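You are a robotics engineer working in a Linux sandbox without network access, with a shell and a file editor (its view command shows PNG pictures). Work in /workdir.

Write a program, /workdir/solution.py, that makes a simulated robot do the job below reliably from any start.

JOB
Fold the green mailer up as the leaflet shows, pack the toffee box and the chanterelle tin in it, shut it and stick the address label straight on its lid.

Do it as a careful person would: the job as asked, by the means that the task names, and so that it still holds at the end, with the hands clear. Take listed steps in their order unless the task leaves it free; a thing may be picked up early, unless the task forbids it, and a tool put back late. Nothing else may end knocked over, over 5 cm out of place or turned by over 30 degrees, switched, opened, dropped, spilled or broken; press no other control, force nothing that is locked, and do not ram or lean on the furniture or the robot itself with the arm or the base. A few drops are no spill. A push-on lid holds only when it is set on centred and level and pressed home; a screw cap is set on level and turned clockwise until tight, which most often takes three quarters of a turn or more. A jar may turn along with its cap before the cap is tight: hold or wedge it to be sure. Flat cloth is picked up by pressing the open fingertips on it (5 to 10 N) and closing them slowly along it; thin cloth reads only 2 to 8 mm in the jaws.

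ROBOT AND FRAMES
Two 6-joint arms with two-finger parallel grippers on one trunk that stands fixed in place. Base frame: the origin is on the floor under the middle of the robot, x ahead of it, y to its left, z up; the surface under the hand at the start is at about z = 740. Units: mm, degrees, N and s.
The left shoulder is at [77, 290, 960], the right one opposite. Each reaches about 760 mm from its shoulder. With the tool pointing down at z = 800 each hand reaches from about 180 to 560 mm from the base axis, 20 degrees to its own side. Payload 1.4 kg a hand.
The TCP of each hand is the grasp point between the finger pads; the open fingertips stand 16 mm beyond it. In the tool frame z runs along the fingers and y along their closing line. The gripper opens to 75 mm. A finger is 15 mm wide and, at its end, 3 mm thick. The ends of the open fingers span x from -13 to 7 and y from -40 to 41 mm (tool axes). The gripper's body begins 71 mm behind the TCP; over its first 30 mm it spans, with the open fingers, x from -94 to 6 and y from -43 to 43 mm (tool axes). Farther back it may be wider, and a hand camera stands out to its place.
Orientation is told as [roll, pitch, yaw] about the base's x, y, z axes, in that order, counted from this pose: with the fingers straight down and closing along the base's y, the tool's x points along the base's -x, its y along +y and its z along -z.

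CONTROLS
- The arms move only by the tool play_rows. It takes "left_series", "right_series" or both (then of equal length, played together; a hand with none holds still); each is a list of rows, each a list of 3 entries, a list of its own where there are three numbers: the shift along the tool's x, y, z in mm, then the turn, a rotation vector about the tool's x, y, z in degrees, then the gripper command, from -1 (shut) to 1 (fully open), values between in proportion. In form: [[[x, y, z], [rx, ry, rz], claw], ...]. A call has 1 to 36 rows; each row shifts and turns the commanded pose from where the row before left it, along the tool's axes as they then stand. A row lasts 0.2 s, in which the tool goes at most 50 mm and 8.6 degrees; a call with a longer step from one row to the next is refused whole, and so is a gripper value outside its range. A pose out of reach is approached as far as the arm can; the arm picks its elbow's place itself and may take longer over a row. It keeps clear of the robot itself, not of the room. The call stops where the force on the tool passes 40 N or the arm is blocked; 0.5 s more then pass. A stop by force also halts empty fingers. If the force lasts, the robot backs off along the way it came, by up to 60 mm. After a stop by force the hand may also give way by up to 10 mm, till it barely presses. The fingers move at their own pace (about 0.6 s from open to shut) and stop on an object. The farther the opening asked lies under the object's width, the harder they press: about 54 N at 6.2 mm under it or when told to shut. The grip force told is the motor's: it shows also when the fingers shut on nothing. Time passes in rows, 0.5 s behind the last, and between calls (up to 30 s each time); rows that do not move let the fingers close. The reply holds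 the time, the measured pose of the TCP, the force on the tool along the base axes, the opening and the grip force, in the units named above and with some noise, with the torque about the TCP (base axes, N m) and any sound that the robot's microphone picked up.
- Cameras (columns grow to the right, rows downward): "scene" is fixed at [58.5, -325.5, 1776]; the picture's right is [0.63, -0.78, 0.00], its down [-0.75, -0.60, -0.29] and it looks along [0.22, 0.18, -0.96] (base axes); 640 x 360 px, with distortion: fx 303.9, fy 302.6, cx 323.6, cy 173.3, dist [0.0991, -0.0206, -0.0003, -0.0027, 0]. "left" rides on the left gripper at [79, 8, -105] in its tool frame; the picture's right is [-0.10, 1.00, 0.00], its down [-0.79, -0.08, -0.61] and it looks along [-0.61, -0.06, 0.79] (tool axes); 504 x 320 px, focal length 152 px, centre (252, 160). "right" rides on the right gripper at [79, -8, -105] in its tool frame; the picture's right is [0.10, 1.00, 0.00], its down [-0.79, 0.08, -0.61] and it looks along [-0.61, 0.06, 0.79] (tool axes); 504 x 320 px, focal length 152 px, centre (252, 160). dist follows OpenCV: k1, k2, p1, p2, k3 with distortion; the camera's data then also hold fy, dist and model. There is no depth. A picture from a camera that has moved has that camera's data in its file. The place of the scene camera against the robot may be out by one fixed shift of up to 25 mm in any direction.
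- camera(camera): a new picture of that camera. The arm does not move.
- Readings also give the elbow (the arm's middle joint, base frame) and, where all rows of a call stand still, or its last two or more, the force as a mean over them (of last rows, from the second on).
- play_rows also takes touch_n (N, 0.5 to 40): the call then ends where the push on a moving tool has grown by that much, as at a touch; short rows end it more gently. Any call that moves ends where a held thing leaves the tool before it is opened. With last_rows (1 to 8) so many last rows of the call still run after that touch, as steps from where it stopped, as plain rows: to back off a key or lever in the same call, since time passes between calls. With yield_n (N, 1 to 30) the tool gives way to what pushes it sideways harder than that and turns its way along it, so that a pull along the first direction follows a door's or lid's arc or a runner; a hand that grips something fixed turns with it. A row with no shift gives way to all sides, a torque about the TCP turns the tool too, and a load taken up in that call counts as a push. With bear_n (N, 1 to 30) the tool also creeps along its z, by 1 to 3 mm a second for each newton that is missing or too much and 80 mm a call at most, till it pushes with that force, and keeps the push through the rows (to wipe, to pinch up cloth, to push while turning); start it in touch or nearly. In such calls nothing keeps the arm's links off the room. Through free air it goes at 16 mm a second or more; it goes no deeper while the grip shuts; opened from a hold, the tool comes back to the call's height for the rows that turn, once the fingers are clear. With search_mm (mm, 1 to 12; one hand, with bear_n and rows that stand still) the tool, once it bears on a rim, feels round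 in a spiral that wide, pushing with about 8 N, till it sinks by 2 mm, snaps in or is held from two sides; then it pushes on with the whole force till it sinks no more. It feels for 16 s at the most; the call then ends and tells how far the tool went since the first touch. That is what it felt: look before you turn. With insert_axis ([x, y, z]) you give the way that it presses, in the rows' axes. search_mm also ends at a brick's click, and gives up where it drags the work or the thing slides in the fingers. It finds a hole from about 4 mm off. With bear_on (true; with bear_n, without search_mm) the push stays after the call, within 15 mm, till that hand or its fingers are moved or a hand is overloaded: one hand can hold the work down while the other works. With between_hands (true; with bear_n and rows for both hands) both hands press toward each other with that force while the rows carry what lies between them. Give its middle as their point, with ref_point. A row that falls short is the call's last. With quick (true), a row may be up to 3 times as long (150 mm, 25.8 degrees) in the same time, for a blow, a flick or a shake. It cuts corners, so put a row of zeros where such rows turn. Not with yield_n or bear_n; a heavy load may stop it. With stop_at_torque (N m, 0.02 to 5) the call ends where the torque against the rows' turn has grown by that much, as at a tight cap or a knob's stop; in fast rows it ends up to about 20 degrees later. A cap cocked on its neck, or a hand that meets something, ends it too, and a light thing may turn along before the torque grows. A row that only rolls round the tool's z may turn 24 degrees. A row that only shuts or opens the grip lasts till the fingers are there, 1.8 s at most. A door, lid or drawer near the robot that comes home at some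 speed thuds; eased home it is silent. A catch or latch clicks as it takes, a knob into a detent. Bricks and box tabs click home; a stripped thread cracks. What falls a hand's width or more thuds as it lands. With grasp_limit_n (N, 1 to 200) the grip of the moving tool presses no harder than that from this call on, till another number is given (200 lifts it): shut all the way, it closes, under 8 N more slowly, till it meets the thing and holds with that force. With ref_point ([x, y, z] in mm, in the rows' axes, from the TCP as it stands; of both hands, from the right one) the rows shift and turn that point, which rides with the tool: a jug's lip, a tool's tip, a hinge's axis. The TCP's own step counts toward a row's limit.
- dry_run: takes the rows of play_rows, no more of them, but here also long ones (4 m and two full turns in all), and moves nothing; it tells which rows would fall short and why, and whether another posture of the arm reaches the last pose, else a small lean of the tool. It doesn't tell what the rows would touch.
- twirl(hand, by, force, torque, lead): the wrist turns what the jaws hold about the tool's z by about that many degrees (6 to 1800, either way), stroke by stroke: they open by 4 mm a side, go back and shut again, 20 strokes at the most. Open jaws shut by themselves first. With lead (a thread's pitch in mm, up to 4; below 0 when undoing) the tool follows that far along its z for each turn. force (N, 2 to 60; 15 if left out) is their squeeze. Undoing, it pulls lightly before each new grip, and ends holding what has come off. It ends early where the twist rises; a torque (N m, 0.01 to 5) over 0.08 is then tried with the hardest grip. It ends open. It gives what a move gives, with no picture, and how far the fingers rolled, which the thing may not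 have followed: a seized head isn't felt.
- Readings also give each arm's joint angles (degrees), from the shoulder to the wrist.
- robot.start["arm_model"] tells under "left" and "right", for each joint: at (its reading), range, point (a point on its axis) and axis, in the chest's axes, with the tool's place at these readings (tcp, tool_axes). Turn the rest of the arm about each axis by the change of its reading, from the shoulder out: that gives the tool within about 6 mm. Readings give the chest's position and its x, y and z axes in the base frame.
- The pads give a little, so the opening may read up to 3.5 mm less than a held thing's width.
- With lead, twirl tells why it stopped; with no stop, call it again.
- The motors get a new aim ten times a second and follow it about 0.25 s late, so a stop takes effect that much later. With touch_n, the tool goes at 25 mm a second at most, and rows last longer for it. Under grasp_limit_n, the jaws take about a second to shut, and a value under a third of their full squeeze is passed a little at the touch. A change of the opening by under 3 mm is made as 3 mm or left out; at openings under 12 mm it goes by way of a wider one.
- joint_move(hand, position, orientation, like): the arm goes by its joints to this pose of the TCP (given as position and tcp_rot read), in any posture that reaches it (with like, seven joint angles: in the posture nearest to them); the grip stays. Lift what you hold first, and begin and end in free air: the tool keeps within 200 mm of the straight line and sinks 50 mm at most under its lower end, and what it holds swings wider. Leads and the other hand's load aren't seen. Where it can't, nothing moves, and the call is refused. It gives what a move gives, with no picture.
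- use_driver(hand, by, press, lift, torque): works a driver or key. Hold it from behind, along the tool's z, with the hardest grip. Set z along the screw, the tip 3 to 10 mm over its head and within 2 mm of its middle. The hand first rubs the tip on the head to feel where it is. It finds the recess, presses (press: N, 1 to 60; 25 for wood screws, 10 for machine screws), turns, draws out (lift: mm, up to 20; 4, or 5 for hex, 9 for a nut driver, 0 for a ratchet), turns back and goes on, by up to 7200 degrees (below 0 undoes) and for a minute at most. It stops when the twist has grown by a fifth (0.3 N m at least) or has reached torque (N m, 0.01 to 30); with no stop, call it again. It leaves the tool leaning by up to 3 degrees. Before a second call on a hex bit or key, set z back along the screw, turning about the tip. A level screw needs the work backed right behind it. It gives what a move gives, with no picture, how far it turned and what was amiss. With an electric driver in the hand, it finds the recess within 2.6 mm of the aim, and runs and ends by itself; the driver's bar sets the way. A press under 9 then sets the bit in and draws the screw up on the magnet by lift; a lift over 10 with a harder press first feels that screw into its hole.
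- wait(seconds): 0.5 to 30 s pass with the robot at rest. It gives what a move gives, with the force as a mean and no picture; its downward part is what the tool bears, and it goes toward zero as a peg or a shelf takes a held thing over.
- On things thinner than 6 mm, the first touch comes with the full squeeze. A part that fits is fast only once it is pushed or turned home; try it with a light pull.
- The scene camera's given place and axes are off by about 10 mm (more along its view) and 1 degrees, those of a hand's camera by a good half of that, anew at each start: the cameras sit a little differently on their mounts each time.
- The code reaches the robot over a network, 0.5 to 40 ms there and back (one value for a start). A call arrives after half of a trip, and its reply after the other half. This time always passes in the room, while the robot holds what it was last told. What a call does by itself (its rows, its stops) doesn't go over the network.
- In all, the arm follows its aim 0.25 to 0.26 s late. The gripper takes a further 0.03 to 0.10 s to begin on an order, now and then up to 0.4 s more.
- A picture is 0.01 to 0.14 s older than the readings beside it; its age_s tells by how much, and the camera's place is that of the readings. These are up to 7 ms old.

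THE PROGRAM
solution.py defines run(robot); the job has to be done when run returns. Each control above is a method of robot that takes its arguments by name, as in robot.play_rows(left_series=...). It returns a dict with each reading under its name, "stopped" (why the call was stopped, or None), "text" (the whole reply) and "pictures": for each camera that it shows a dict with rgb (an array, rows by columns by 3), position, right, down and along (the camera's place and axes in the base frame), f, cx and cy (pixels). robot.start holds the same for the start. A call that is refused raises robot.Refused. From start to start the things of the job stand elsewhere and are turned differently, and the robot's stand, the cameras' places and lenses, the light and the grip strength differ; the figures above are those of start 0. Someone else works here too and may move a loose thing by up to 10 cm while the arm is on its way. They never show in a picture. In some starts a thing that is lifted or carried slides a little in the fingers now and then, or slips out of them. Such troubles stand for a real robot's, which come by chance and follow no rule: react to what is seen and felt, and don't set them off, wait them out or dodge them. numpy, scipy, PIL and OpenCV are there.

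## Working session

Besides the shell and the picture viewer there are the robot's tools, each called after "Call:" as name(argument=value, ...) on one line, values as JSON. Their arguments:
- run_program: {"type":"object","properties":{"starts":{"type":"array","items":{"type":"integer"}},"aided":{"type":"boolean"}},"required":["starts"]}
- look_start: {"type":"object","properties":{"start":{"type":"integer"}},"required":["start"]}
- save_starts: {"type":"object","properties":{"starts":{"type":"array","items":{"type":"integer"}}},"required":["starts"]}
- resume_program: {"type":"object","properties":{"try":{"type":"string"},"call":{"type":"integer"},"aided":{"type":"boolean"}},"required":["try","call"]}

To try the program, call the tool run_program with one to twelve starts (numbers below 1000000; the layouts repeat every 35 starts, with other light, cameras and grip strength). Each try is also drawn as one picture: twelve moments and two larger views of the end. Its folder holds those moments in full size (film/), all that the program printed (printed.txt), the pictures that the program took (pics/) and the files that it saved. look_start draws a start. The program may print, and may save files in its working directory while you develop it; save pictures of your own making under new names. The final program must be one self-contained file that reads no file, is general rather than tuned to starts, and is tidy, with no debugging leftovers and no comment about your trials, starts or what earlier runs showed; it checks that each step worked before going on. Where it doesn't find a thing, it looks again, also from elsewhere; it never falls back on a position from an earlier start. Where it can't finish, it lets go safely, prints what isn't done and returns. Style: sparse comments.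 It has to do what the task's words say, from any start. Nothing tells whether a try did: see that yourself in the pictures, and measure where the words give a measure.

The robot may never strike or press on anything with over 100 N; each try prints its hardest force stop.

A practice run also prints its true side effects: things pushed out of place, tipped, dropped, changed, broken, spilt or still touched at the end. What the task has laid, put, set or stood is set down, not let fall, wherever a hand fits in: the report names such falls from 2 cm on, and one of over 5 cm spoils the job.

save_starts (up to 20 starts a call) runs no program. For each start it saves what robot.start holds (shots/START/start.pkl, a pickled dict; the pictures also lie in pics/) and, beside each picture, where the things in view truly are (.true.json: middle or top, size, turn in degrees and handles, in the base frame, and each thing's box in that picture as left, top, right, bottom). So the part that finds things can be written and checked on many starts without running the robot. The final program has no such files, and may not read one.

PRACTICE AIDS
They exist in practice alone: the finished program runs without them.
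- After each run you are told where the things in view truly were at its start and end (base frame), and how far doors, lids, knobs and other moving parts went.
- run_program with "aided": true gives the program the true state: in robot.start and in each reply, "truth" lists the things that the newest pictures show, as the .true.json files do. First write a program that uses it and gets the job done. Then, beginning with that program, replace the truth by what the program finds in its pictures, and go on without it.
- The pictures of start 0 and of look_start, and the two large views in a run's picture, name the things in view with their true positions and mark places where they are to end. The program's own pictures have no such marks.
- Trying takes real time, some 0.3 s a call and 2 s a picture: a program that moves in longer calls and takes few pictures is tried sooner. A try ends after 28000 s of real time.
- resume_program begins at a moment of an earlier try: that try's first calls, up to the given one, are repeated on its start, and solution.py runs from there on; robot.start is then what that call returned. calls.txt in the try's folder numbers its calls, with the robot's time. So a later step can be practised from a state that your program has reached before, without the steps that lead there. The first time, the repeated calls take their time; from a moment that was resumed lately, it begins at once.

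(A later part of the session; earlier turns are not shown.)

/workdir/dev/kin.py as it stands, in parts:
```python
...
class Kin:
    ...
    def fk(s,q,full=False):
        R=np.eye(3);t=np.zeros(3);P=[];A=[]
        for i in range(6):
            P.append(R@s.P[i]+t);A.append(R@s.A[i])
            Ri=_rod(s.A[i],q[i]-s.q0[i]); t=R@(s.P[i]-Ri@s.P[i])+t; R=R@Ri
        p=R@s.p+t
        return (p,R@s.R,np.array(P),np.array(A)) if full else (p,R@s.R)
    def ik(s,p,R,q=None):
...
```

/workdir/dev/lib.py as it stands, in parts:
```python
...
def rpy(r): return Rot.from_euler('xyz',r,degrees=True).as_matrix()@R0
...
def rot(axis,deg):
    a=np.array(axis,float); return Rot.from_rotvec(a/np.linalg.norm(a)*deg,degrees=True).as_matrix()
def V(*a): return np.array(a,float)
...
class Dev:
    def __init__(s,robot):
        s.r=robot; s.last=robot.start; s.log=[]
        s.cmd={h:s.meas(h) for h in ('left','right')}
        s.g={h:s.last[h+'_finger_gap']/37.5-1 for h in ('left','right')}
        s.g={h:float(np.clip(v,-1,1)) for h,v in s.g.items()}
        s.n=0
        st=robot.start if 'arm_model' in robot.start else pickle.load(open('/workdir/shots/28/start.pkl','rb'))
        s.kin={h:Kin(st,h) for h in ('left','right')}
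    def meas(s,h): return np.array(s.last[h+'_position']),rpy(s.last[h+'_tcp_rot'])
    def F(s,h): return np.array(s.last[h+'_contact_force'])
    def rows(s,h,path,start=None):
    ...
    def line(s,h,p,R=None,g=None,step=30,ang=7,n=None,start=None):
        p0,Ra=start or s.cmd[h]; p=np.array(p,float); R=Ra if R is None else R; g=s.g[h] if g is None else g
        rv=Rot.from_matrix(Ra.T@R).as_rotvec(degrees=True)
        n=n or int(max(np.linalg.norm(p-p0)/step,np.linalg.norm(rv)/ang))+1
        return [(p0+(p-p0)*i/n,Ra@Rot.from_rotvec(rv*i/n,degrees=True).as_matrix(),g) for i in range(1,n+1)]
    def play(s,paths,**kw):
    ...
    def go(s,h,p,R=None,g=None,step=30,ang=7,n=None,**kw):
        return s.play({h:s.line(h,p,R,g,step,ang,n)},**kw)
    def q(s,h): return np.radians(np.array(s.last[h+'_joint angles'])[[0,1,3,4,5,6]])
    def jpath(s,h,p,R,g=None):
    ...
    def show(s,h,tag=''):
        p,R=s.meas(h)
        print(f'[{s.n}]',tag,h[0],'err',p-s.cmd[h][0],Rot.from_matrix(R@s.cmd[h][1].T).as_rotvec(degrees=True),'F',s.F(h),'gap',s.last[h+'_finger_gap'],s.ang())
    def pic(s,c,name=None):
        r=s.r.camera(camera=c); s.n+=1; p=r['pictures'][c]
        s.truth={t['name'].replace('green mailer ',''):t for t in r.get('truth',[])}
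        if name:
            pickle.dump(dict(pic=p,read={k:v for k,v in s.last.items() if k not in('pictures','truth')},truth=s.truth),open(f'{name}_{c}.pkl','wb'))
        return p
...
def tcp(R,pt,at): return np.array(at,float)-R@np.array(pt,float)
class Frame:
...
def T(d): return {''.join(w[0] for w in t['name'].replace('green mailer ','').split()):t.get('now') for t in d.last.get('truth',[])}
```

Call:
run_program(starts=[10], aided=true)

```text
start 10: the program ran to its end; ended at 23 s after 19 calls; force stops 0; side effects: parcel is still touched; picture: runs/023_start10/film.png
truly, at the start (base frame, mm): green mailer middle [448.0, 16.0, 741.0], turned -179.0 degrees; toffee box middle [595.0, 214.0, 749.0], turned -37.0 degrees; green mailer inside top [448.0, 12.0, 743.0], turned -179.0 degrees; chanterelle tin middle [458.0, 313.0, 749.0], turned -46.0 degrees; address label middle [569.0, -438.0, 815.0], turned -77.0 degrees; green mailer right back ear middle [334.0, -70.0, 741.0], turned to 0.0 degrees (shut 90.0, open 0.0); green mailer right lid wing middle [345.0, -158.0, 741.0], turned to 0.0 degrees (shut 90.0, open 0.0); green mailer right outer wall middle [324.0, 15.0, 741.0], turned to -0.0 degrees (shut 90.0, open 0.0); green mailer right wall top middle [290.0, 15.0, 741.0], turned to -0.0 degrees (shut 90.0, open 0.0); green mailer right inner wall middle [256.0, 14.0, 741.0], turned to -0.0 degrees (shut 90.0, open 0.0); green mailer back wall middle [448.0, -71.0, 741.0], turned to -0.0 degrees (shut 90.0, open 0.0); green mailer lid middle [449.0, -156.0, 741.0], turned to -0.0 degrees (shut 90.0, open 0.0); green mailer right front ear middle [332.0, 101.0, 741.0], turned to -0.0 degrees (shut 90.0, open 0.0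); green mailer tuck flap middle [450.0, -238.0, 741.0], turned to -0.0 degrees (shut 90.0, open 0.0); green mailer front wall middle [447.0, 103.0, 741.0], turned to 0.0 degrees (shut 90.0, open 0.0); green mailer left lid wing middle [554.0, -156.0, 741.0], turned to 0.0 degrees (shut 90.0, open 0.0)
truly, at the end (base frame, mm): green mailer middle [449.0, 26.0, 741.0], turned -179.0 degrees; toffee box middle [595.0, 214.0, 749.0], turned -37.0 degrees; green mailer inside top [449.0, 22.0, 743.0], turned -179.0 degrees; chanterelle tin middle [458.0, 313.0, 749.0], turned -46.0 degrees; address label middle [569.0, -438.0, 815.0], turned -77.0 degrees; green mailer front wall middle [448.0, 112.0, 741.0], turned to 0.0 degrees (shut 90.0, open 0.0); green mailer back wall middle [450.0, -62.0, 741.0], turned to 0.0 degrees (shut 90.0, open 0.0); green mailer right outer wall middle [325.0, 24.0, 741.0], turned to 0.0 degrees (shut 90.0, open 0.0); green mailer right front ear middle [333.0, 110.0, 742.0], turned to 0.0 degrees (shut 90.0, open 0.0); green mailer right back ear middle [335.0, -62.0, 742.0], turned to 0.0 degrees (shut 90.0, open 0.0); green mailer right wall top middle [291.0, 23.0, 742.0], turned to -0.0 degrees (shut 90.0, open 0.0); green mailer left outer wall middle [573.0, 27.0, 742.0], turned to 0.3 degrees (shut 90.0, open 0.0); green mailer left back ear middle [565.0, -59.0, 742.0], turned to 0.0 degrees (shut 90.0, open 0.0); green mailer left front ear middle [562.0, 113.0, 742.0], turned to 0.0 degrees (shut 90.0, open 0.0); green mailer lid middle [451.0, -147.0, 742.0], turned to -0.0 degrees (shut 90.0, open 0.0); green mailer right inner wall middle [258.0, 23.0, 742.0], turned to -0.0 degrees (shut 90.0, open 0.0)
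truly, parts that move: green mailer right back ear turns from 90 (shut) to 0 (open) degrees: 0 at the start, 0 to 0 on the way, 0 at the end; green mailer right lid wing turns from 90 (shut) to 0 (open) degrees: 0 at the start, 0 to 0 on the way, 0 at the end; green mailer right outer wall turns from 90 (shut) to 0 (open) degrees: -0 at the start, -0 to -0 on the way, 0 at the end; green mailer right wall top turns from 90 (shut) to 0 (open) degrees: -0 at the start, -0 to -0 on the way, -0 at the end; green mailer right inner wall turns from 90 (shut) to 0 (open) degrees: -0 at the start, -0 to -0 on the way, -0 at the end; green mailer back wall turns from 90 (shut) to 0 (open) degrees: -0 at the start, -0 to -0 on the way, 0 at the end; green mailer lid turns from 90 (shut) to 0 (open) degrees: -0 at the start, -0 to -0 on the way, -0 at the end; green mailer right front ear turns from 90 (shut) to 0 (open) degrees: -0 at the start, -0 to -0 on the way, 0 at the end
[3]  r err [-0.6  7.9 16.8] [3.9 1.3 0.6] F [-1.2 -5.6 13.8] gap 0.0 M[449, 25, 741] -179 t0 
[4]  l err [-0.9  1.   0.5] [ 0.3 -0.1  0. ] F [-3.6  3.   4. ] gap 0.0 M[449, 25, 741] -179 t0 
[5]  l err [-1.5 16.1  1.1] [ 3.8 -0.  -1.3] F [-4.   9.1  3.3] gap 0.0 M[449, 25, 741] -179 t0 
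[6]  l err [-2.1 34.6  1.2] [ 8.6 -0.1 -1.9] F [ 1.6 11.6  5. ] gap 0.0 M[449, 25, 741] -179 t0 
[6]  r err [-0.6  7.9 16.9] [3.9 1.3 0.6] F [-0.5 -5.3 13.8] gap 0.0 M[449, 25, 741] -179 t0 
[7] 5 l err [-1.6 34.7 -2.6] [ 8.9 -0.1 -2. ] F [ 0.6 11.2 -0.5] gap 0.0 M[449, 25, 741] -179 t0 fw=2
[8] 8 l err [-1.6 34.5 -2.2] [ 8.9 -0.1 -2.1] F [ 3.4 10.1 -2.2] gap 0.0 M[449, 25, 741] -179 t0 fw=5
[9] 11 l err [-2.  34.6 -2.3] [ 8.9 -0.2 -2.2] F [ 1.1 11.7 -1.8] gap 0.0 M[449, 25, 741] -179 t0 fw=8
[10] 15 l err [-2.  34.7 -2.8] [ 9.  -0.1 -2.3] F [-0.2 11.9 -2. ] gap 0.0 M[449, 25, 741] -179 t0 fw=11
[11] 20 l err [ 0.2  4.5 -1.8] [ 1.3  0.  -0.4] F [ 4.  -1.1 -0.4] gap 0.0 M[449, 25, 741] -179 t0 
[12] 25 l err [ 0.8  1.6 -2.1] [0.4 0.  0. ] F [ 0.   0.3 -1.7] gap 0.0 M[449, 25, 741] -179 t0 
[13] 30 l err [-0.2  1.7 -1.3] [ 0.3 -0.2  0. ] F [ 2.5 -1.1 -1.6] gap 0.0 M[449, 25, 741] -179 t0 
[14] 40 l err [ 0.9  0.3 -1.2] [ 0.3 -0.2 -0.1] F [-2.3  1.4 -0.4] gap 0.0 M[449, 25, 741] -179 t0 
[17] off l err [-0.1 -0.1 -0.4] [-0.1  0.2  0.2] F [ 3.2 -2.  -1. ] gap 0.0 M[449, 25, 741] -179 t0 
[18] off l err [-0.2 -0.1 -0.4] [-0.1  0.2  0.2] F [ 2.1 -1.1 -0.9] gap 0.0 M[449, 26, 741] -179 t0
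```

```bash
cd /workdir; cat >> dev/lib.py <<'E'
def MF(d):
    m=[t for t in d.last['truth'] if t['name']=='green mailer'][0]; return Frame(m['centre'],m['yaw'])
def still(d,h,n=2): return d.play({h:[(*d.cmd[h],d.g[h])]*n})
E
cat > solution.py <<'E'
exec(open('/workdir/dev/lib.py').read())
def run(robot):
    d=Dev(robot); M=Frame((448,16),-179.4); h='left'; k='right'
    O=lambda a: M.R@rot([0,1,0],-a)@rpy([0,0,90])   # a>0: tip leads toward the lid
    tip=V(1.5,0,16)
    H=lambda z,x=-5:(tcp(O(-42),tip,M.P(x,-25,z)),O(-42),-1)
    d.play({h:d.jpath(h,tcp(O(0),tip,M.P(-140,-25,40)),O(0),-1),k:d.jpath(k,*H(40))})
    d.go(k,*H(8));d.go(k,*H(-14,5),n=4); d.show(k); d.pic('scene')
    still(d,k);M=MF(d)
    for name,g,a,N in (('outer',-1,8,32),('outer',-1,14,32),('outer',-1,19,32),('pad',-0.6,3,32),('pad',-0.6,8,32)):
        print(name,a,N)
        pt=V(1.5,0,16) if g==-1 else V(1.5,-(g+1)*18.75-2,16)
        if g>-1 and (O(0)@pt-O(0)@tip)@M.R[:,0]>0: pt[1]*=-1
        P=lambda x,z,a,u=-25:(tcp(O(a),pt,M.P(x,u,z)),O(a),g)
        a0=a-8.5
        d.go(h,*P(-135,30,a0))
        d.go(h,*P(-126,-1,a0),step=15)
        d.go(h,*P(-119.5+8,-1,a0+2),step=6)
        d.go(h,*P(-119.5+N,-1,a),step=6); d.show(h)
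        W=lambda th:P(-58.5-61*np.cos(np.radians(th))+N,61*np.sin(np.radians(th)),a)
        d.go(h,*W(10),n=3); f=[T(d)['fw']]; z=[d.meas(h)[0][2]]
        for i in range(3): still(d,h,5); f.append(T(d)['fw']); z.append(d.meas(h)[0][2])
        print('  hold',f,np.array(z)-z[0],d.F(h))
        d.play({h:[W(t) for t in (15,22,30,40)]}); d.show(h)
        if T(d)['fw']>20: break
        d.go(h,*P(-135,50,a0))
    d.pic(h,'b');d.pic('scene','b')
    d.go(h,*P(-150,40,0)); d.show(h,'off')
    robot.wait(seconds=5); d.go(h,*P(-150,40,0)); d.show(h,'off')
E
```

```text
(no output)
```

Call:
run_program(starts=[10], aided=true)

```text
start 10: the program ran to its end; ended at 76 s after 60 calls; force stops 0; side effects: parcel is still touched; picture: runs/024_start10/film.png
truly, at the start (base frame, mm): green mailer middle [448.0, 16.0, 741.0], turned -179.0 degrees; toffee box middle [595.0, 214.0, 749.0], turned -37.0 degrees; green mailer inside top [448.0, 12.0, 743.0], turned -179.0 degrees; chanterelle tin middle [458.0, 313.0, 749.0], turned -46.0 degrees; address label middle [569.0, -438.0, 815.0], turned -77.0 degrees; green mailer right back ear middle [334.0, -70.0, 741.0], turned to 0.0 degrees (shut 90.0, open 0.0); green mailer right lid wing middle [345.0, -158.0, 741.0], turned to 0.0 degrees (shut 90.0, open 0.0); green mailer right outer wall middle [324.0, 15.0, 741.0], turned to -0.0 degrees (shut 90.0, open 0.0); green mailer right wall top middle [290.0, 15.0, 741.0], turned to -0.0 degrees (shut 90.0, open 0.0); green mailer right inner wall middle [256.0, 14.0, 741.0], turned to -0.0 degrees (shut 90.0, open 0.0); green mailer back wall middle [448.0, -71.0, 741.0], turned to -0.0 degrees (shut 90.0, open 0.0); green mailer lid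 middle [449.0, -156.0, 741.0], turned to -0.0 degrees (shut 90.0, open 0.0); green mailer right front ear middle [332.0, 101.0, 741.0], turned to -0.0 degrees (shut 90.0, open 0.0); green mailer tuck flap middle [450.0, -238.0, 741.0], turned to -0.0 degrees (shut 90.0, open 0.0); green mailer front wall middle [447.0, 103.0, 741.0], turned to 0.0 degrees (shut 90.0, open 0.0); green mailer left lid wing middle [554.0, -156.0, 741.0], turned to 0.0 degrees (shut 90.0, open 0.0)
truly, at the end (base frame, mm): green mailer middle [447.0, 15.0, 741.0], turned -179.0 degrees; toffee box middle [595.0, 214.0, 749.0], turned -37.0 degrees; green mailer inside top [448.0, 11.0, 743.0], turned -179.0 degrees; chanterelle tin middle [458.0, 313.0, 749.0], turned -46.0 degrees; address label middle [569.0, -438.0, 815.0], turned -77.0 degrees; green mailer front wall middle [446.0, 102.0, 741.0], turned to 0.0 degrees (shut 90.0, open 0.0); green mailer back wall middle [449.0, -72.0, 741.0], turned to 0.0 degrees (shut 90.0, open 0.0); green mailer right outer wall middle [323.0, 13.0, 741.0], turned to 0.0 degrees (shut 90.0, open 0.0); green mailer right front ear middle [331.0, 98.0, 742.0], turned to 0.1 degrees (shut 90.0, open 0.0); green mailer right back ear middle [334.0, -73.0, 742.0], turned to 0.1 degrees (shut 90.0, open 0.0); green mailer right wall top middle [290.0, 12.0, 742.0], turned to -0.0 degrees (shut 90.0, open 0.0); green mailer left outer wall middle [571.0, 18.0, 742.0], turned to 0.4 degrees (shut 90.0, open 0.0); green mailer left front ear middle [561.0, 103.0, 742.0], turned to 0.1 degrees (shut 90.0, open 0.0); green mailer left back ear middle [564.0, -68.0, 742.0], turned to 0.0 degrees (shut 90.0, open 0.0); green mailer right inner wall middle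 [256.0, 11.0, 741.0], turned to -0.0 degrees (shut 90.0, open 0.0); green mailer lid middle [451.0, -157.0, 741.0], turned to -0.0 degrees (shut 90.0, open 0.0)
truly, parts that move: green mailer right back ear turns from 90 (shut) to 0 (open) degrees: 0 at the start, 0 to 0.1 on the way, 0.1 at the end; green mailer right lid wing turns from 90 (shut) to 0 (open) degrees: 0 at the start, 0 to 0 on the way, 0 at the end; green mailer right outer wall turns from 90 (shut) to 0 (open) degrees: -0 at the start, -0 to -0 on the way, 0 at the end; green mailer right wall top turns from 90 (shut) to 0 (open) degrees: -0 at the start, -0 to -0 on the way, -0 at the end; green mailer right inner wall turns from 90 (shut) to 0 (open) degrees: -0 at the start, -0 to -0 on the way, -0 at the end; green mailer back wall turns from 90 (shut) to 0 (open) degrees: -0 at the start, -0 to -0 on the way, 0 at the end; green mailer lid turns from 90 (shut) to 0 (open) degrees: -0 at the start, -0 to -0 on the way, -0 at the end; green mailer right front ear turns from 90 (shut) to 0 (open) degrees: -0 at the start, -0 to 0.1 on the way, 0.1 at the end
[3]  r err [-1.7  9.5 18.5] [4.8 1.8 0.6] F [ 1.6 -3.4 12.9] gap 0.0 M[448, 17, 741] -179 t0 
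outer 8 32
[9]  l err [-2.7 25.9  1.1] [ 7.2 -0.  -0.8] F [5.1 8.2 5.7] gap 0.0 M[448, 17, 741] -179 t0 
  hold [4.5, 4.6, 4.7, 4.8] [0.  0.1 0.2 0.2] [ 1.4  8.2 -1.6]
[14]  l err [ 0.5  2.3 -1.8] [ 0.7 -0.2  0. ] F [-0.5  0.  -1.8] gap 0.0 M[447, 16, 741] -179 t0 
outer 14 32
[19]  l err [-2.4 25.1  0.7] [ 6.9  0.2 -0.6] F [-1.2 11.6  7.2] gap 0.0 M[447, 16, 741] -179 t0 
  hold [3.4, 3.7, 3.7, 3.8] [0.  0.2 0.3 0.3] [ 0.   8.1 -2.3]
[24]  l err [ 0.3  1.7 -0.5] [ 0.7 -0.1 -0.1] F [ 0.4  0.5 -1.7] gap 0.0 M[447, 16, 741] -179 t0 
outer 19 32
[29]  l err [-1.6 24.6 -0. ] [ 6.5 -0.1 -0.6] F [ 4.2 10.3 14. ] gap 0.0 M[447, 16, 741] -179 t0 
  hold [2.1, 2.4, 2.5, 2.5] [0.  0.  0.1 0.1] [ 1.4  9.5 -1.8]
[34]  l err [-0.6  1.2 -1.7] [ 0.6 -0.2 -0.1] F [ 0.3 -0.1 -1.9] gap 0.0 M[447, 15, 741] -179 t0 fw=1
pad 3 32
[39]  l err [-3.2 17.   3.3] [ 4.2  0.5 -0.8] F [-2.2  6.6  5.7] gap 14.6 M[447, 15, 741] -179 t0 
  hold [0.0, 0.0, 0.0, 0.0] [0.  0.  0.1 0.1] [ 0.5 -0.6 -1.6]
[44]  l err [ 0.1  1.2 -0.1] [ 0.4 -0.1 -0.1] F [ 6.3 -3.4 -2. ] gap 15.0 M[447, 15, 741] -179 t0 
pad 8 32
[49]  l err [-1.  24.3  1.8] [ 6.   0.1 -1.1] F [5.3 6.5 8.2] gap 15.0 M[447, 15, 741] -179 t0 
  hold [0.0, 0.0, 0.0, 0.0] [0.  0.6 0.7 0.7] [ 2.1 -0.2 -0.2]
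[54]  l err [ 0.1  1.8 -3.3] [ 0.4 -0.2  0. ] F [-1.2  1.  -1.6] gap 15.0 M[447, 15, 741] -179 t0 
[58] off l err [-1.2 -1.6 -0.2] [-0.   0.3  0.2] F [ 2.6 -0.7 -0.2] gap 15.0 M[447, 15, 741] -179 t0 
[59] off l err [-1.3 -1.4 -0.2] [-0.   0.3  0.2] F [ 1.1 -1.4  0.1] gap 15.0 M[447, 15, 741] -179 t0
```

```bash
cd /workdir; cat > solution.py <<'E'
exec(open('/workdir/dev/lib.py').read())
def run(robot):
    d=Dev(robot); M=Frame((448,16),-179.4); h='left'; k='right'
    O=lambda a: M.R@rot([0,1,0],-a)@rpy([0,0,90])   # a>0: tip leads toward the lid
    tip=V(1.5,0,16)
    H=lambda z,x=-5:(tcp(O(-42),tip,M.P(x,-25,z)),O(-42),-1)
    d.play({h:d.jpath(h,tcp(O(0),tip,M.P(-140,-25,40)),O(0),-1),k:d.jpath(k,*H(40))})
    d.go(k,*H(8,-15));d.go(k,*H(-30,0),n=4); d.show(k); d.pic('scene')
    still(d,k);M=MF(d)
    for name,g,a,N in (('outer',-1,2,30),('outer',-1,-8,30),('outer',-1,-4,16)):
        print(name,a,N)
        pt=V(1.5,0,16)
        P=lambda x,z,a,u=-25:(tcp(O(a),pt,M.P(x,u,z)),O(a),g)
        a0=a-N/4
        d.go(h,*P(-135,30,a0))
        d.go(h,*P(-126,-1,a0),step=15)
        d.go(h,*P(-119.5+8,-1,a0+2),step=6)
        d.go(h,*P(-119.5+N,-1,a),step=6); d.show(h)
        W=lambda th:P(-58.5-61*np.cos(np.radians(th))+N,61*np.sin(np.radians(th)),a)
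        for th in (0,6,10,12,14,16,18,20,23,26,30,35,40):
            d.go(h,*W(th),n=1)
            p,R=d.meas(h); t=M.R.T@(p+R@tip-M.c); f=T(d)['fw']; m=[t for t in d.last['truth'] if t['name']=='green mailer'][0]
            print(' ',th,'tip',t[[0,2]],'fw',f,'edge z %.1f'%(61*np.sin(np.radians(f))),'F',d.F(h)[1:],m['centre'][2],m['tilt'])
            if a==2: d.pic(h,f't{th}')
            if th>8 and f<1: break
        if T(d)['fw']>20: break
        d.go(h,*P(-135,50,a0))
    d.go(h,*P(-150,40,0)); d.show(h,'off')
    robot.wait(seconds=5); d.go(h,*P(-150,40,0)); d.show(h,'off')
E
```

```text
(no output)
```

Call:
run_program(starts=[10], aided=true)

```text
start 10: the program ran to its end; ended at 52 s after 63 calls; force stops 0; side effects: parcel is still touched; picture: runs/025_start10/film.png
truly, at the start (base frame, mm): green mailer middle [448.0, 16.0, 741.0], turned -179.0 degrees; toffee box middle [595.0, 214.0, 749.0], turned -37.0 degrees; green mailer inside top [448.0, 12.0, 743.0], turned -179.0 degrees; chanterelle tin middle [458.0, 313.0, 749.0], turned -46.0 degrees; address label middle [569.0, -438.0, 815.0], turned -77.0 degrees; green mailer right back ear middle [334.0, -70.0, 741.0], turned to 0.0 degrees (shut 90.0, open 0.0); green mailer right lid wing middle [345.0, -158.0, 741.0], turned to 0.0 degrees (shut 90.0, open 0.0); green mailer right outer wall middle [324.0, 15.0, 741.0], turned to -0.0 degrees (shut 90.0, open 0.0); green mailer right wall top middle [290.0, 15.0, 741.0], turned to -0.0 degrees (shut 90.0, open 0.0); green mailer right inner wall middle [256.0, 14.0, 741.0], turned to -0.0 degrees (shut 90.0, open 0.0); green mailer back wall middle [448.0, -71.0, 741.0], turned to -0.0 degrees (shut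 90.0, open 0.0); green mailer lid middle [449.0, -156.0, 741.0], turned to -0.0 degrees (shut 90.0, open 0.0); green mailer right front ear middle [332.0, 101.0, 741.0], turned to -0.0 degrees (shut 90.0, open 0.0); green mailer tuck flap middle [450.0, -238.0, 741.0], turned to -0.0 degrees (shut 90.0, open 0.0); green mailer front wall middle [447.0, 103.0, 741.0], turned to 0.0 degrees (shut 90.0, open 0.0); green mailer left lid wing middle [554.0, -156.0, 741.0], turned to 0.0 degrees (shut 90.0, open 0.0)
truly, at the end (base frame, mm): green mailer middle [448.0, 20.0, 741.0], turned -179.0 degrees; toffee box middle [595.0, 214.0, 749.0], turned -37.0 degrees; green mailer inside top [448.0, 16.0, 743.0], turned -179.0 degrees; chanterelle tin middle [458.0, 313.0, 749.0], turned -46.0 degrees; address label middle [569.0, -438.0, 815.0], turned -77.0 degrees; green mailer front wall middle [447.0, 107.0, 744.0], turned to 5.1 degrees (shut 90.0, open 0.0); green mailer back wall middle [449.0, -67.0, 741.0], turned to 0.0 degrees (shut 90.0, open 0.0); green mailer right outer wall middle [324.0, 19.0, 742.0], turned to 0.0 degrees (shut 90.0, open 0.0); green mailer right front ear middle [332.0, 104.0, 744.0], turned to 0.0 degrees (shut 90.0, open 0.0); green mailer right back ear middle [334.0, -67.0, 742.0], turned to 0.1 degrees (shut 90.0, open 0.0); green mailer right wall top middle [290.0, 18.0, 742.0], turned to -0.0 degrees (shut 90.0, open 0.0); green mailer left outer wall middle [572.0, 21.0, 742.0], turned to 0.3 degrees (shut 90.0, open 0.0); green mailer left front ear middle [562.0, 107.0, 744.0], turned to 0.0 degrees (shut 90.0, open 0.0); green mailer left back ear middle [564.0, -64.0, 742.0], turned to 0.0 degrees (shut 90.0, open 0.0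); green mailer right inner wall middle [257.0, 18.0, 742.0], turned to -0.0 degrees (shut 90.0, open 0.0); green mailer lid middle [450.0, -152.0, 742.0], turned to -0.0 degrees (shut 90.0, open 0.0)
truly, parts that move: green mailer right back ear turns from 90 (shut) to 0 (open) degrees: 0 at the start, 0 to 0.1 on the way, 0.1 at the end; green mailer right lid wing turns from 90 (shut) to 0 (open) degrees: 0 at the start, 0 to 0 on the way, 0 at the end; green mailer right outer wall turns from 90 (shut) to 0 (open) degrees: -0 at the start, -0 to 0.1 on the way, 0 at the end; green mailer right wall top turns from 90 (shut) to 0 (open) degrees: -0 at the start, -0 to -0 on the way, -0 at the end; green mailer right inner wall turns from 90 (shut) to 0 (open) degrees: -0 at the start, -0 to -0 on the way, -0 at the end; green mailer back wall turns from 90 (shut) to 0 (open) degrees: -0 at the start, -0 to -0 on the way, 0 at the end; green mailer lid turns from 90 (shut) to 0 (open) degrees: -0 at the start, -0 to -0 on the way, -0 at the end; green mailer right front ear turns from 90 (shut) to 0 (open) degrees: -0 at the start, -0 to 0.1 on the way, 0 at the end
-116.8    4.6] fw 3.3 edge z 3.5 F [ 6.6 -2.2] 741.0 0
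  10 tip [-116.6    7.8] fw 6.1 edge z 6.5 F [ 5.7 -3. ] 741.0 0
  12 tip [-115.9   10. ] fw 8.7 edge z 9.2 F [10.7 -0.7] 741.0 0
  14 tip [-115.6   11.9] fw 10.2 edge z 10.8 F [ 7.7 -3.3] 741.0 0
  16 tip [-114.1   14. ] fw 4.3 edge z 4.6 F [ 3.8 -1.7] 741.0 0
  18 tip [-88.5  17.5] fw 0.0 edge z 0.0 F [-0.5 -2.2] 741.0 0
outer -8 30
[28]  l err [-0.9 26.2  2.5] [ 6.6  0.4 -1.8] F [-4.6  9.9  1.4] gap 0.0 M[448, 20, 741] -179 t0 
  0 tip [-117.6    2.1] fw 0.4 edge z 0.4 F [ 8.3 -0.4] 741.0 0
  6 tip [-117.2    7. ] fw 4.7 edge z 5.0 F [ 8.3 -1.5] 741.0 0
  10 tip [-116.4   12.3] fw 9.4 edge z 10.0 F [ 3.6 -3. ] 741.0 0
  12 tip [-116.3   13.2] fw 10.2 edge z 10.8 F [ 8.1 -3.6] 741.0 0
  14 tip [-115.7   15. ] fw 12.2 edge z 12.9 F [ 8.  -3.2] 741.0 0
  16 tip [-115.    17.8] fw 14.7 edge z 15.5 F [ 9.  -3.1] 741.0 0
  18 tip [-114.2   20.1] fw 16.8 edge z 17.6 F [ 8.4 -2.5] 741.0 0
  20 tip [-113.8   21.5] fw 18.3 edge z 19.2 F [ 9.9 -3.3] 741.0 0
  23 tip [-112.7   24.6] fw 21.5 edge z 22.4 F [ 8.1 -2.9] 741.0 0
  26 tip [-86.8  26.4] fw 4.1 edge z 4.4 F [ 1.3 -1.9] 741.0 0
  30 tip [-83.4  28.5] fw 4.1 edge z 4.4 F [ 0.5 -0.9] 741.0 0
  35 tip [-80.6  33.4] fw 4.1 edge z 4.4 F [ 0.2 -1. ] 741.0 0
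  40 tip [-76.7  38.3] fw 4.1 edge z 4.4 F [1.7 1.1] 741.0 0
outer -4 16
[46]  l err [-0.3 15.2  1.7] [ 3.7  0.  -1. ] F [4.6 2.6 2.6] gap 0.0 M[448, 20, 741] -179 t0 fw=4
  0 tip [-119.9    0.9] fw 4.1 edge z 4.4 F [2.  0.9] 741.0 0
  6 tip [-119.1    5. ] fw 7.8 edge z 8.3 F [ 5.2 -1.1] 741.0 0
  10 tip [-118.5    8.3] fw 10.6 edge z 11.2 F [ 5.7 -1.8] 741.0 0
  12 tip [-117.9   11. ] fw 13.1 edge z 13.8 F [ 3.1 -2. ] 741.0 0
  14 tip [-117.6   12. ] fw 14.3 edge z 15.1 F [ 5.  -2.8] 741.0 0
  16 tip [-116.8   14.2] fw 16.7 edge z 17.5 F [ 6.7 -2.2] 741.0 0
  18 tip [-116.4   16. ] fw 18.0 edge z 18.9 F [ 5.5 -3.4] 741.0 0
  20 tip [-115.7   18.1] fw 20.0 edge z 20.9 F [ 4.8 -3.3] 741.0 0
  23 tip [-103.5   21.5] fw 5.1 edge z 5.4 F [ 0.2 -1.9] 741.0 0
  26 tip [-99.8  24.9] fw 5.1 edge z 5.4 F [ 3.2 -0.2] 741.0 0
  30 tip [-97.5  28.7] fw 5.1 edge z 5.4 F [ 0.6 -1.1] 741.0 0
  35 tip [-94.   33.2] fw 5.1 edge z 5.4 F [1.8 1. ] 741.0 0
  40 tip [-90.5  37.4] fw 5.1 edge z 5.4 F [ 1.4 -1. ] 741.0 0
[61] off l err [-0.8 -0.6  0. ] [ 0.  -0.1  0.3] F [ 4.7 -1.6 -0.3] gap 0.0 M[448, 20, 741] -179 t0 fw=5
[62] off l err [-1.3 -0.1 -0.3] [ 0.1 -0.1  0.3] F [ 2.2  0.4 -0.6] gap 0.0 M[448, 20, 741] -179 t0 fw=5
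```

```bash
cd /workdir; python3 dev/view.py last 5 3 't*@200,110,300,190'
```

```text
/workdir/runs/025_start10 7 (1200, 1500, 3)
```

View /tmp/a.png

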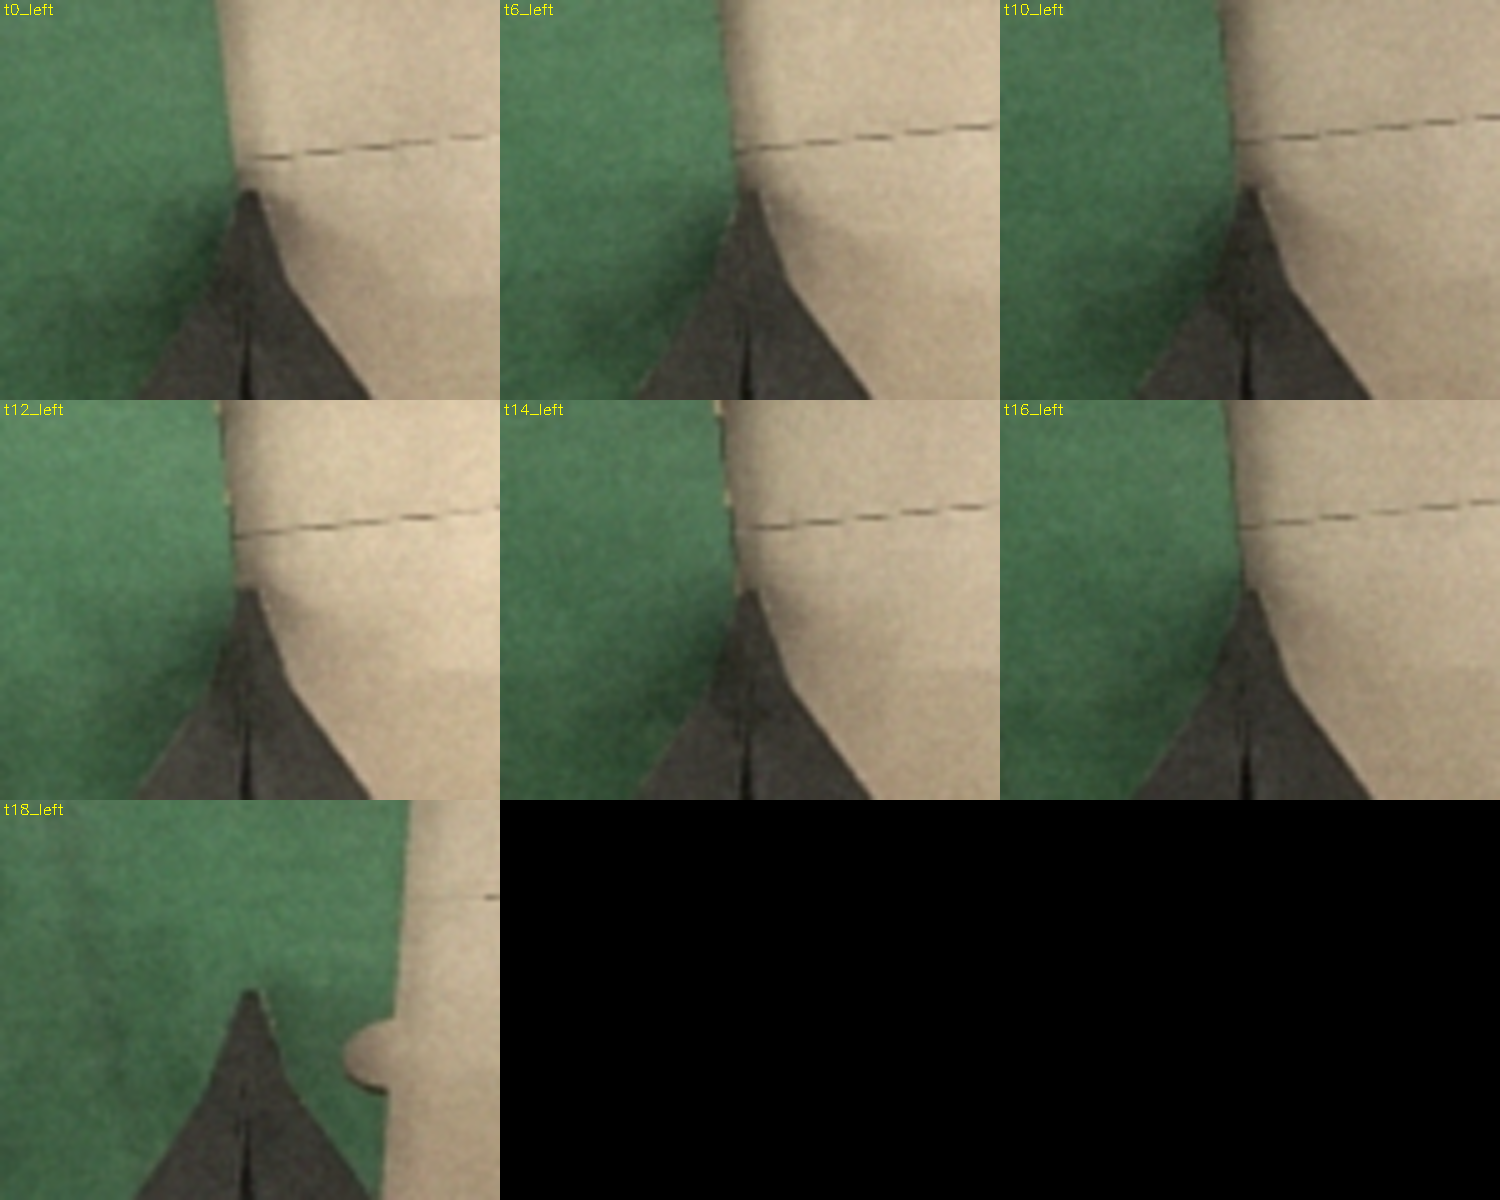

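```bash
cd /workdir
cat > /tmp/top.py <<'E'
import pickle,sys,cv2,numpy as np
def proj(p,X):
    d=X-np.array(p['position']); z=d@np.array(p['along']); x=d@np.array(p['right'])/z; y=d@np.array(p['down'])/z
    if 'dist' in p:
        k1,k2,p1,p2,k3=p['dist']; r2=x*x+y*y; r2c=np.minimum(r2,2); s=1+k1*r2c+k2*r2c**2+k3*r2c**3
        x,y=x*s+2*p1*x*y+p2*(r2+2*x*x),y*s+p1*(r2+2*y*y)+2*p2*x*y
    u=p['f']*x+p['cx'];v=p.get('fy',p['f'])*y+p['cy']; u[z<=0]=-9
    return u,v
ims=[]
res=3.2
for st in sys.argv[1:]:
    s=pickle.load(open(f'/workdir/shots/{st}/start.pkl','rb')); p=s['pictures']['scene']
    xs=np.arange(1000,0,-res);ys=np.arange(750,-750,-res);X,Y=np.meshgrid(xs,ys,indexing='ij')
    u,v=proj(p,np.dstack([X,Y,0*X+740]))
    im=cv2.remap(p['rgb'][:,:,::-1],u.astype('f4'),v.astype('f4'),cv2.INTER_LINEAR)
    for x in range(200,1000,200): cv2.line(im,(0,int((1000-x)/res)),(2000,int((1000-x)/res)),(255,255,0),1)
    for y in range(-600,700,300): cv2.line(im,(int((750-y)/res),0),(int((750-y)/res),999),(255,255,0),1)
    cv2.putText(im,st,(5,20),0,.7,(0,255,255),2); ims.append(im)
while len(ims)%4: ims.append(ims[0]*0)
cv2.imwrite('/tmp/a.png',np.vstack([np.hstack(ims[i:i+4]) for i in range(0,len(ims),4)]))
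E
python3 /tmp/top.py 0 2 5 6 9 11 13 14 21 22 24 25 28 29 30 34
```

```text
(no output)
```

View /tmp/a.png

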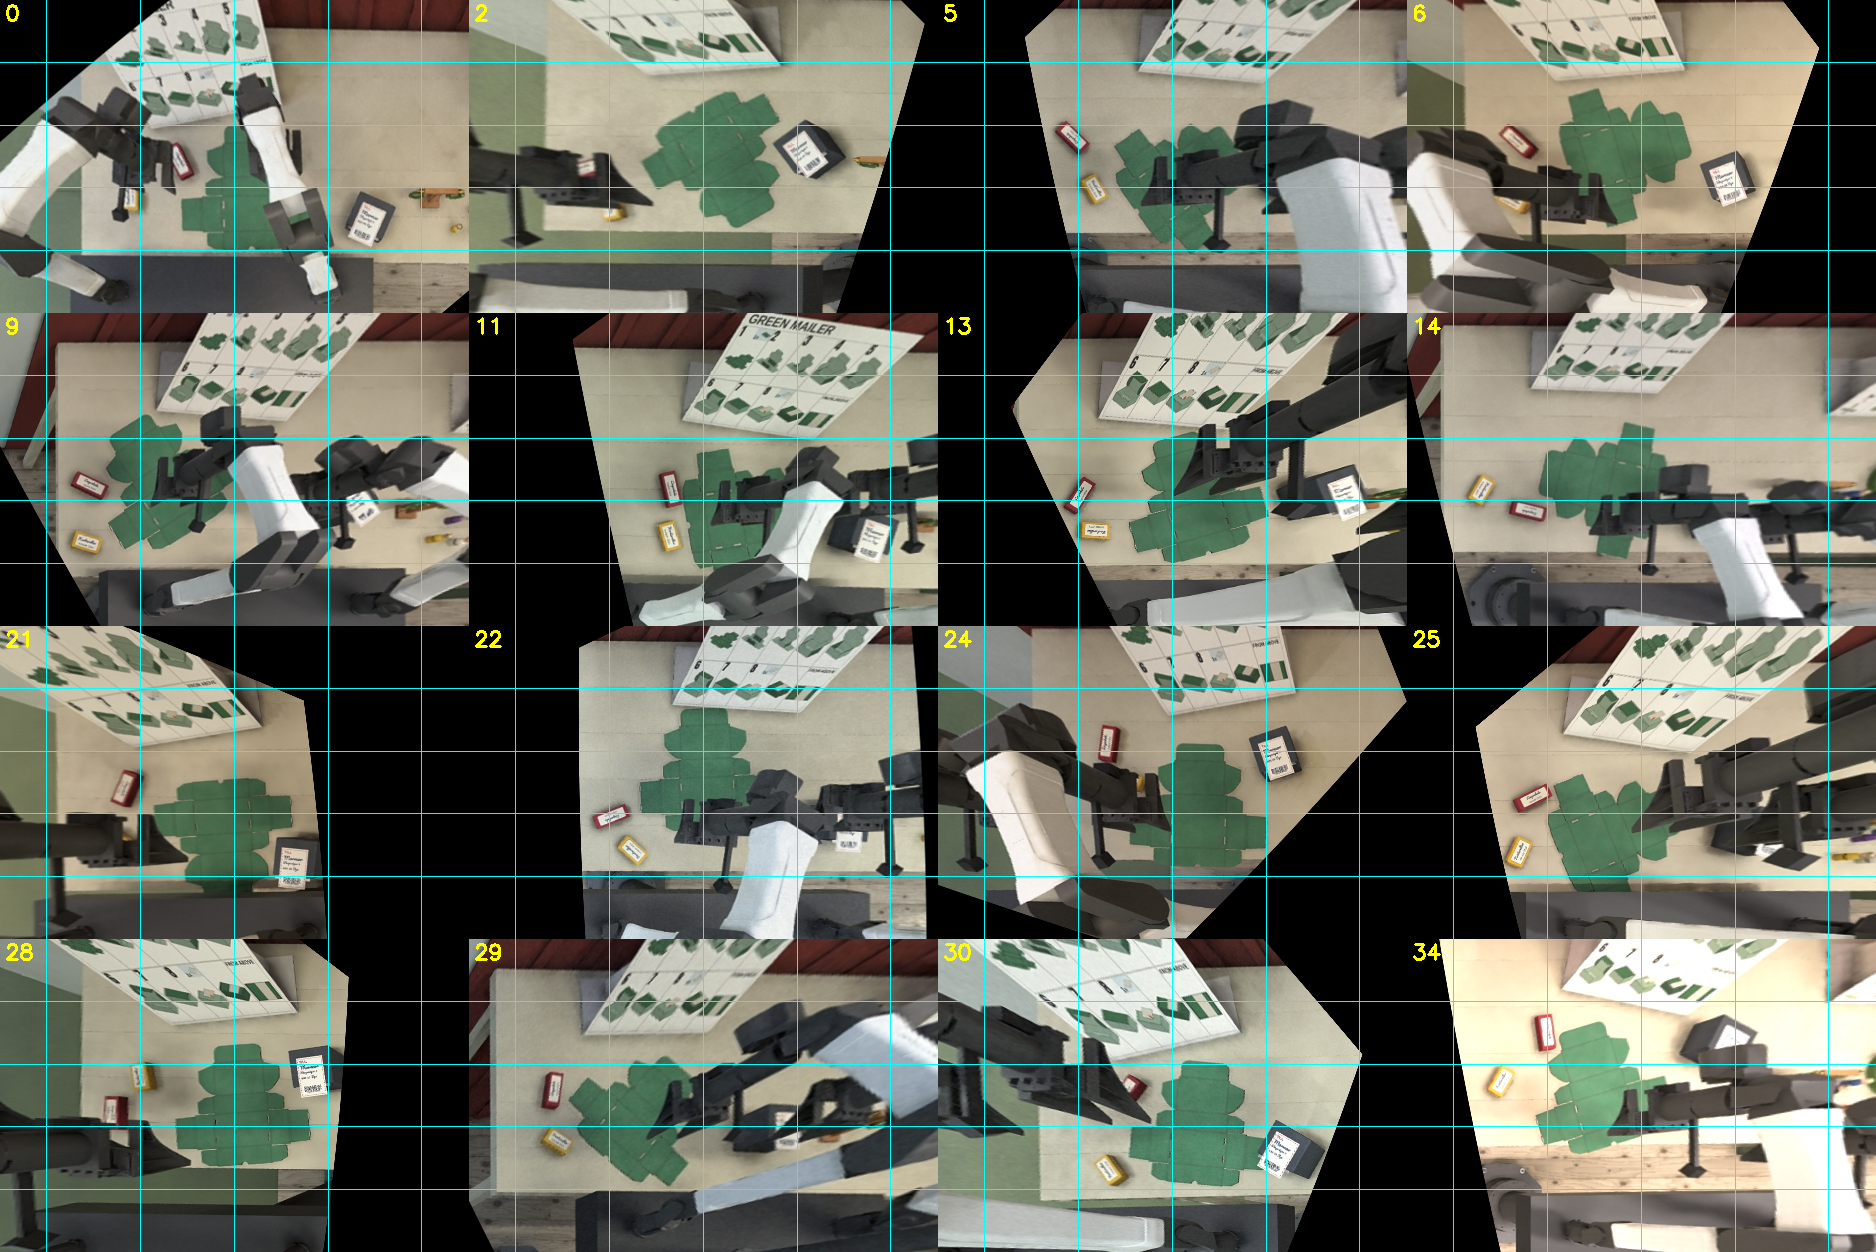

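```bash
cd /workdir; head -8 runs/025_start10/printed.txt; cat > /tmp/fit.py <<'E'
exec(open('/workdir/dev/lib.py').read())
import glob
st=pickle.load(open('/workdir/shots/28/start.pkl','rb'))
K={h:Kin(st,h) for h in('left','right')}
D=[];Tq=[]
for f in sorted(glob.glob('/workdir/runs/*/log.pk')):
    for r in pickle.load(open(f,'rb')):
        if 'cmd' not in r or r['stopped']: continue
        for h in K:
            k=K[h];q=np.radians(np.array(r[h+'_joint angles'])[[0,1,3,4,5,6]])
            qm,_,_=k.ik(np.array(r[h+'_position']),rpy(r[h+'_tcp_rot']),q)
            qc,m,_=k.ik(*r['cmd'][h],q)
            if m<0: continue
            p,R,P,A=k.fk(qm,True)
            tau=np.cross(A,(p-P)/1000)@np.array(r[h+'_contact_force'])+A@np.array(r[h+'_torque'])
            D.append(qm-qc);Tq.append(tau)
D=np.array(D);Tq=np.array(Tq);print(len(D))
import matplotlib; matplotlib.use('Agg'); import matplotlib.pyplot as plt
fig,ax=plt.subplots(2,3,figsize=(13,7))
for j in range(6):
    k=np.linalg.lstsq(D[:,j:j+1],Tq[:,j],rcond=None)[0][0]; print(j,k,np.std(Tq[:,j]-k*D[:,j]))
    ax.flat[j].plot(np.degrees(D[:,j]),Tq[:,j],'.',ms=3)
plt.savefig('/tmp/a.png',dpi=80)
E
python3 /tmp/fit.py
```

```text
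[3]  r err [-1.1 17.2 32.4] [8.6 1.9 1.8] F [-0.3 -5.8 21.2] gap 0.0 M[448, 19, 741] -179 t0 
outer 2 30
[9]  l err [-2.8 25.   1.4] [ 7.   0.2 -1.4] F [1.4 9.7 3. ] gap 0.0 M[448, 19, 741] -179 t0 
  0 tip [-117.     0.7] fw 0.2 edge z 0.2 F [6.8 1.8] 741.0 0
  6 tip [-116.8    4.6] fw 3.3 edge z 3.5 F [ 6.6 -2.2] 741.0 0
  10 tip [-116.6    7.8] fw 6.1 edge z 6.5 F [ 5.7 -3. ] 741.0 0
  12 tip [-115.9   10. ] fw 8.7 edge z 9.2 F [10.7 -0.7] 741.0 0
  14 tip [-115.6   11.9] fw 10.2 edge z 10.8 F [ 7.7 -3.3] 741.0 0
489Traceback (most recent call last):
  File "/tmp/fit.py", line 18, in <module>
    import matplotlib; matplotlib.use('Agg'); import matplotlib.pyplot as plt
    ^^^^^^^^^^^^^^^^^
ModuleNotFoundError: No module named 'matplotlib'
```

```bash
cd /workdir; sed -i '/matplotlib/d;/^fig,ax/d;/ax.flat/d;/^plt/d' /tmp/fit.py; cat >> /tmp/fit.py <<'E'
for j in range(6):
    d=np.degrees(D[:,j]);o=np.argsort(d)
    print(j,[(round(d[i].mean(),2),round(Tq[i,j].mean(),2)) for i in (o[:10],o[10:40],o[40:120],o[120:360],o[360:-40],o[-40:-10],o[-10:])])
E
python3 /tmp/fit.py | sed 's/np.float64//g'
```

```text
489
0 190.49077122777072 1.0486446609274696
1 160.93533561851356 2.755657132122092
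2 71.8216052489827 1.5937276379111336
3 11.649399317133433 0.5563067130627092
4 13.845237867091296 0.1311392562090107
5 9.909335015111203 0.10051272794143976
0 [((-1.34), (-2.27)), ((-0.57), (-3.13)), ((-0.26), (-1.68)), ((-0.09), (-0.87)), ((0.05), (0.01)), ((0.19), (0.32)), ((0.39), (1.53))]
1 [((-3.43), (-6.0)), ((-1.32), (-8.57)), ((-0.99), (-6.4)), ((-0.25), (-1.29)), ((0.28), (0.3)), ((0.54), (0.43)), ((0.79), (0.25))]
2 [((-1.45), (-0.83)), ((-0.6), (-2.84)), ((-0.47), (-1.75)), ((-0.2), (-0.79)), ((0.25), (0.22)), ((0.55), (0.33)), ((1.52), (0.6))]
3 [((-1.61), (-0.41)), ((-1.46), (-0.42)), ((-0.74), (-0.04)), ((0.0), (0.05)), ((1.49), (0.4)), ((2.89), (0.82)), ((5.9), (1.34))]
4 [((-8.84), (-2.07)), ((-8.79), (-2.13)), ((-5.65), (-1.39)), ((-0.51), (-0.16)), ((1.05), (0.22)), ((5.98), (1.37)), ((7.37), (1.71))]
5 [((-2.49), (-0.41)), ((-1.89), (-0.32)), ((-0.59), (-0.11)), ((0.14), (0.02)), ((1.55), (0.33)), ((2.27), (0.45)), ((3.08), (0.37))]
```

```bash
cd /workdir; cat >> /tmp/fit.py <<'E'
from scipy.optimize import least_squares
for j in range(6):
    r=least_squares(lambda c:np.degrees(D[:,j]-c[0]*Tq[:,j]-c[1]),[0.01,0],loss='cauchy',f_scale=0.15)
    print('robust',j,1/r.x[0],np.degrees(r.x[1]),np.median(abs(r.fun)))
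E
python3 /tmp/fit.py | grep robust
```

```text
robust 0 468.3788849973524 0.0103215500383761 0.07011099429200417
robust 1 357.5902752509451 0.07256476482957863 0.1027017283597013
robust 2 526.0752191914031 -0.0882454445161829 0.15208196939073748
robust 3 531.4441023761116 -0.06312334345437291 0.4815126833413124
robust 4 13.994232475201157 0.0797326926773225 0.31570994852552625
robust 5 11.909016081555759 0.008828069268369787 0.18413514946234683
```

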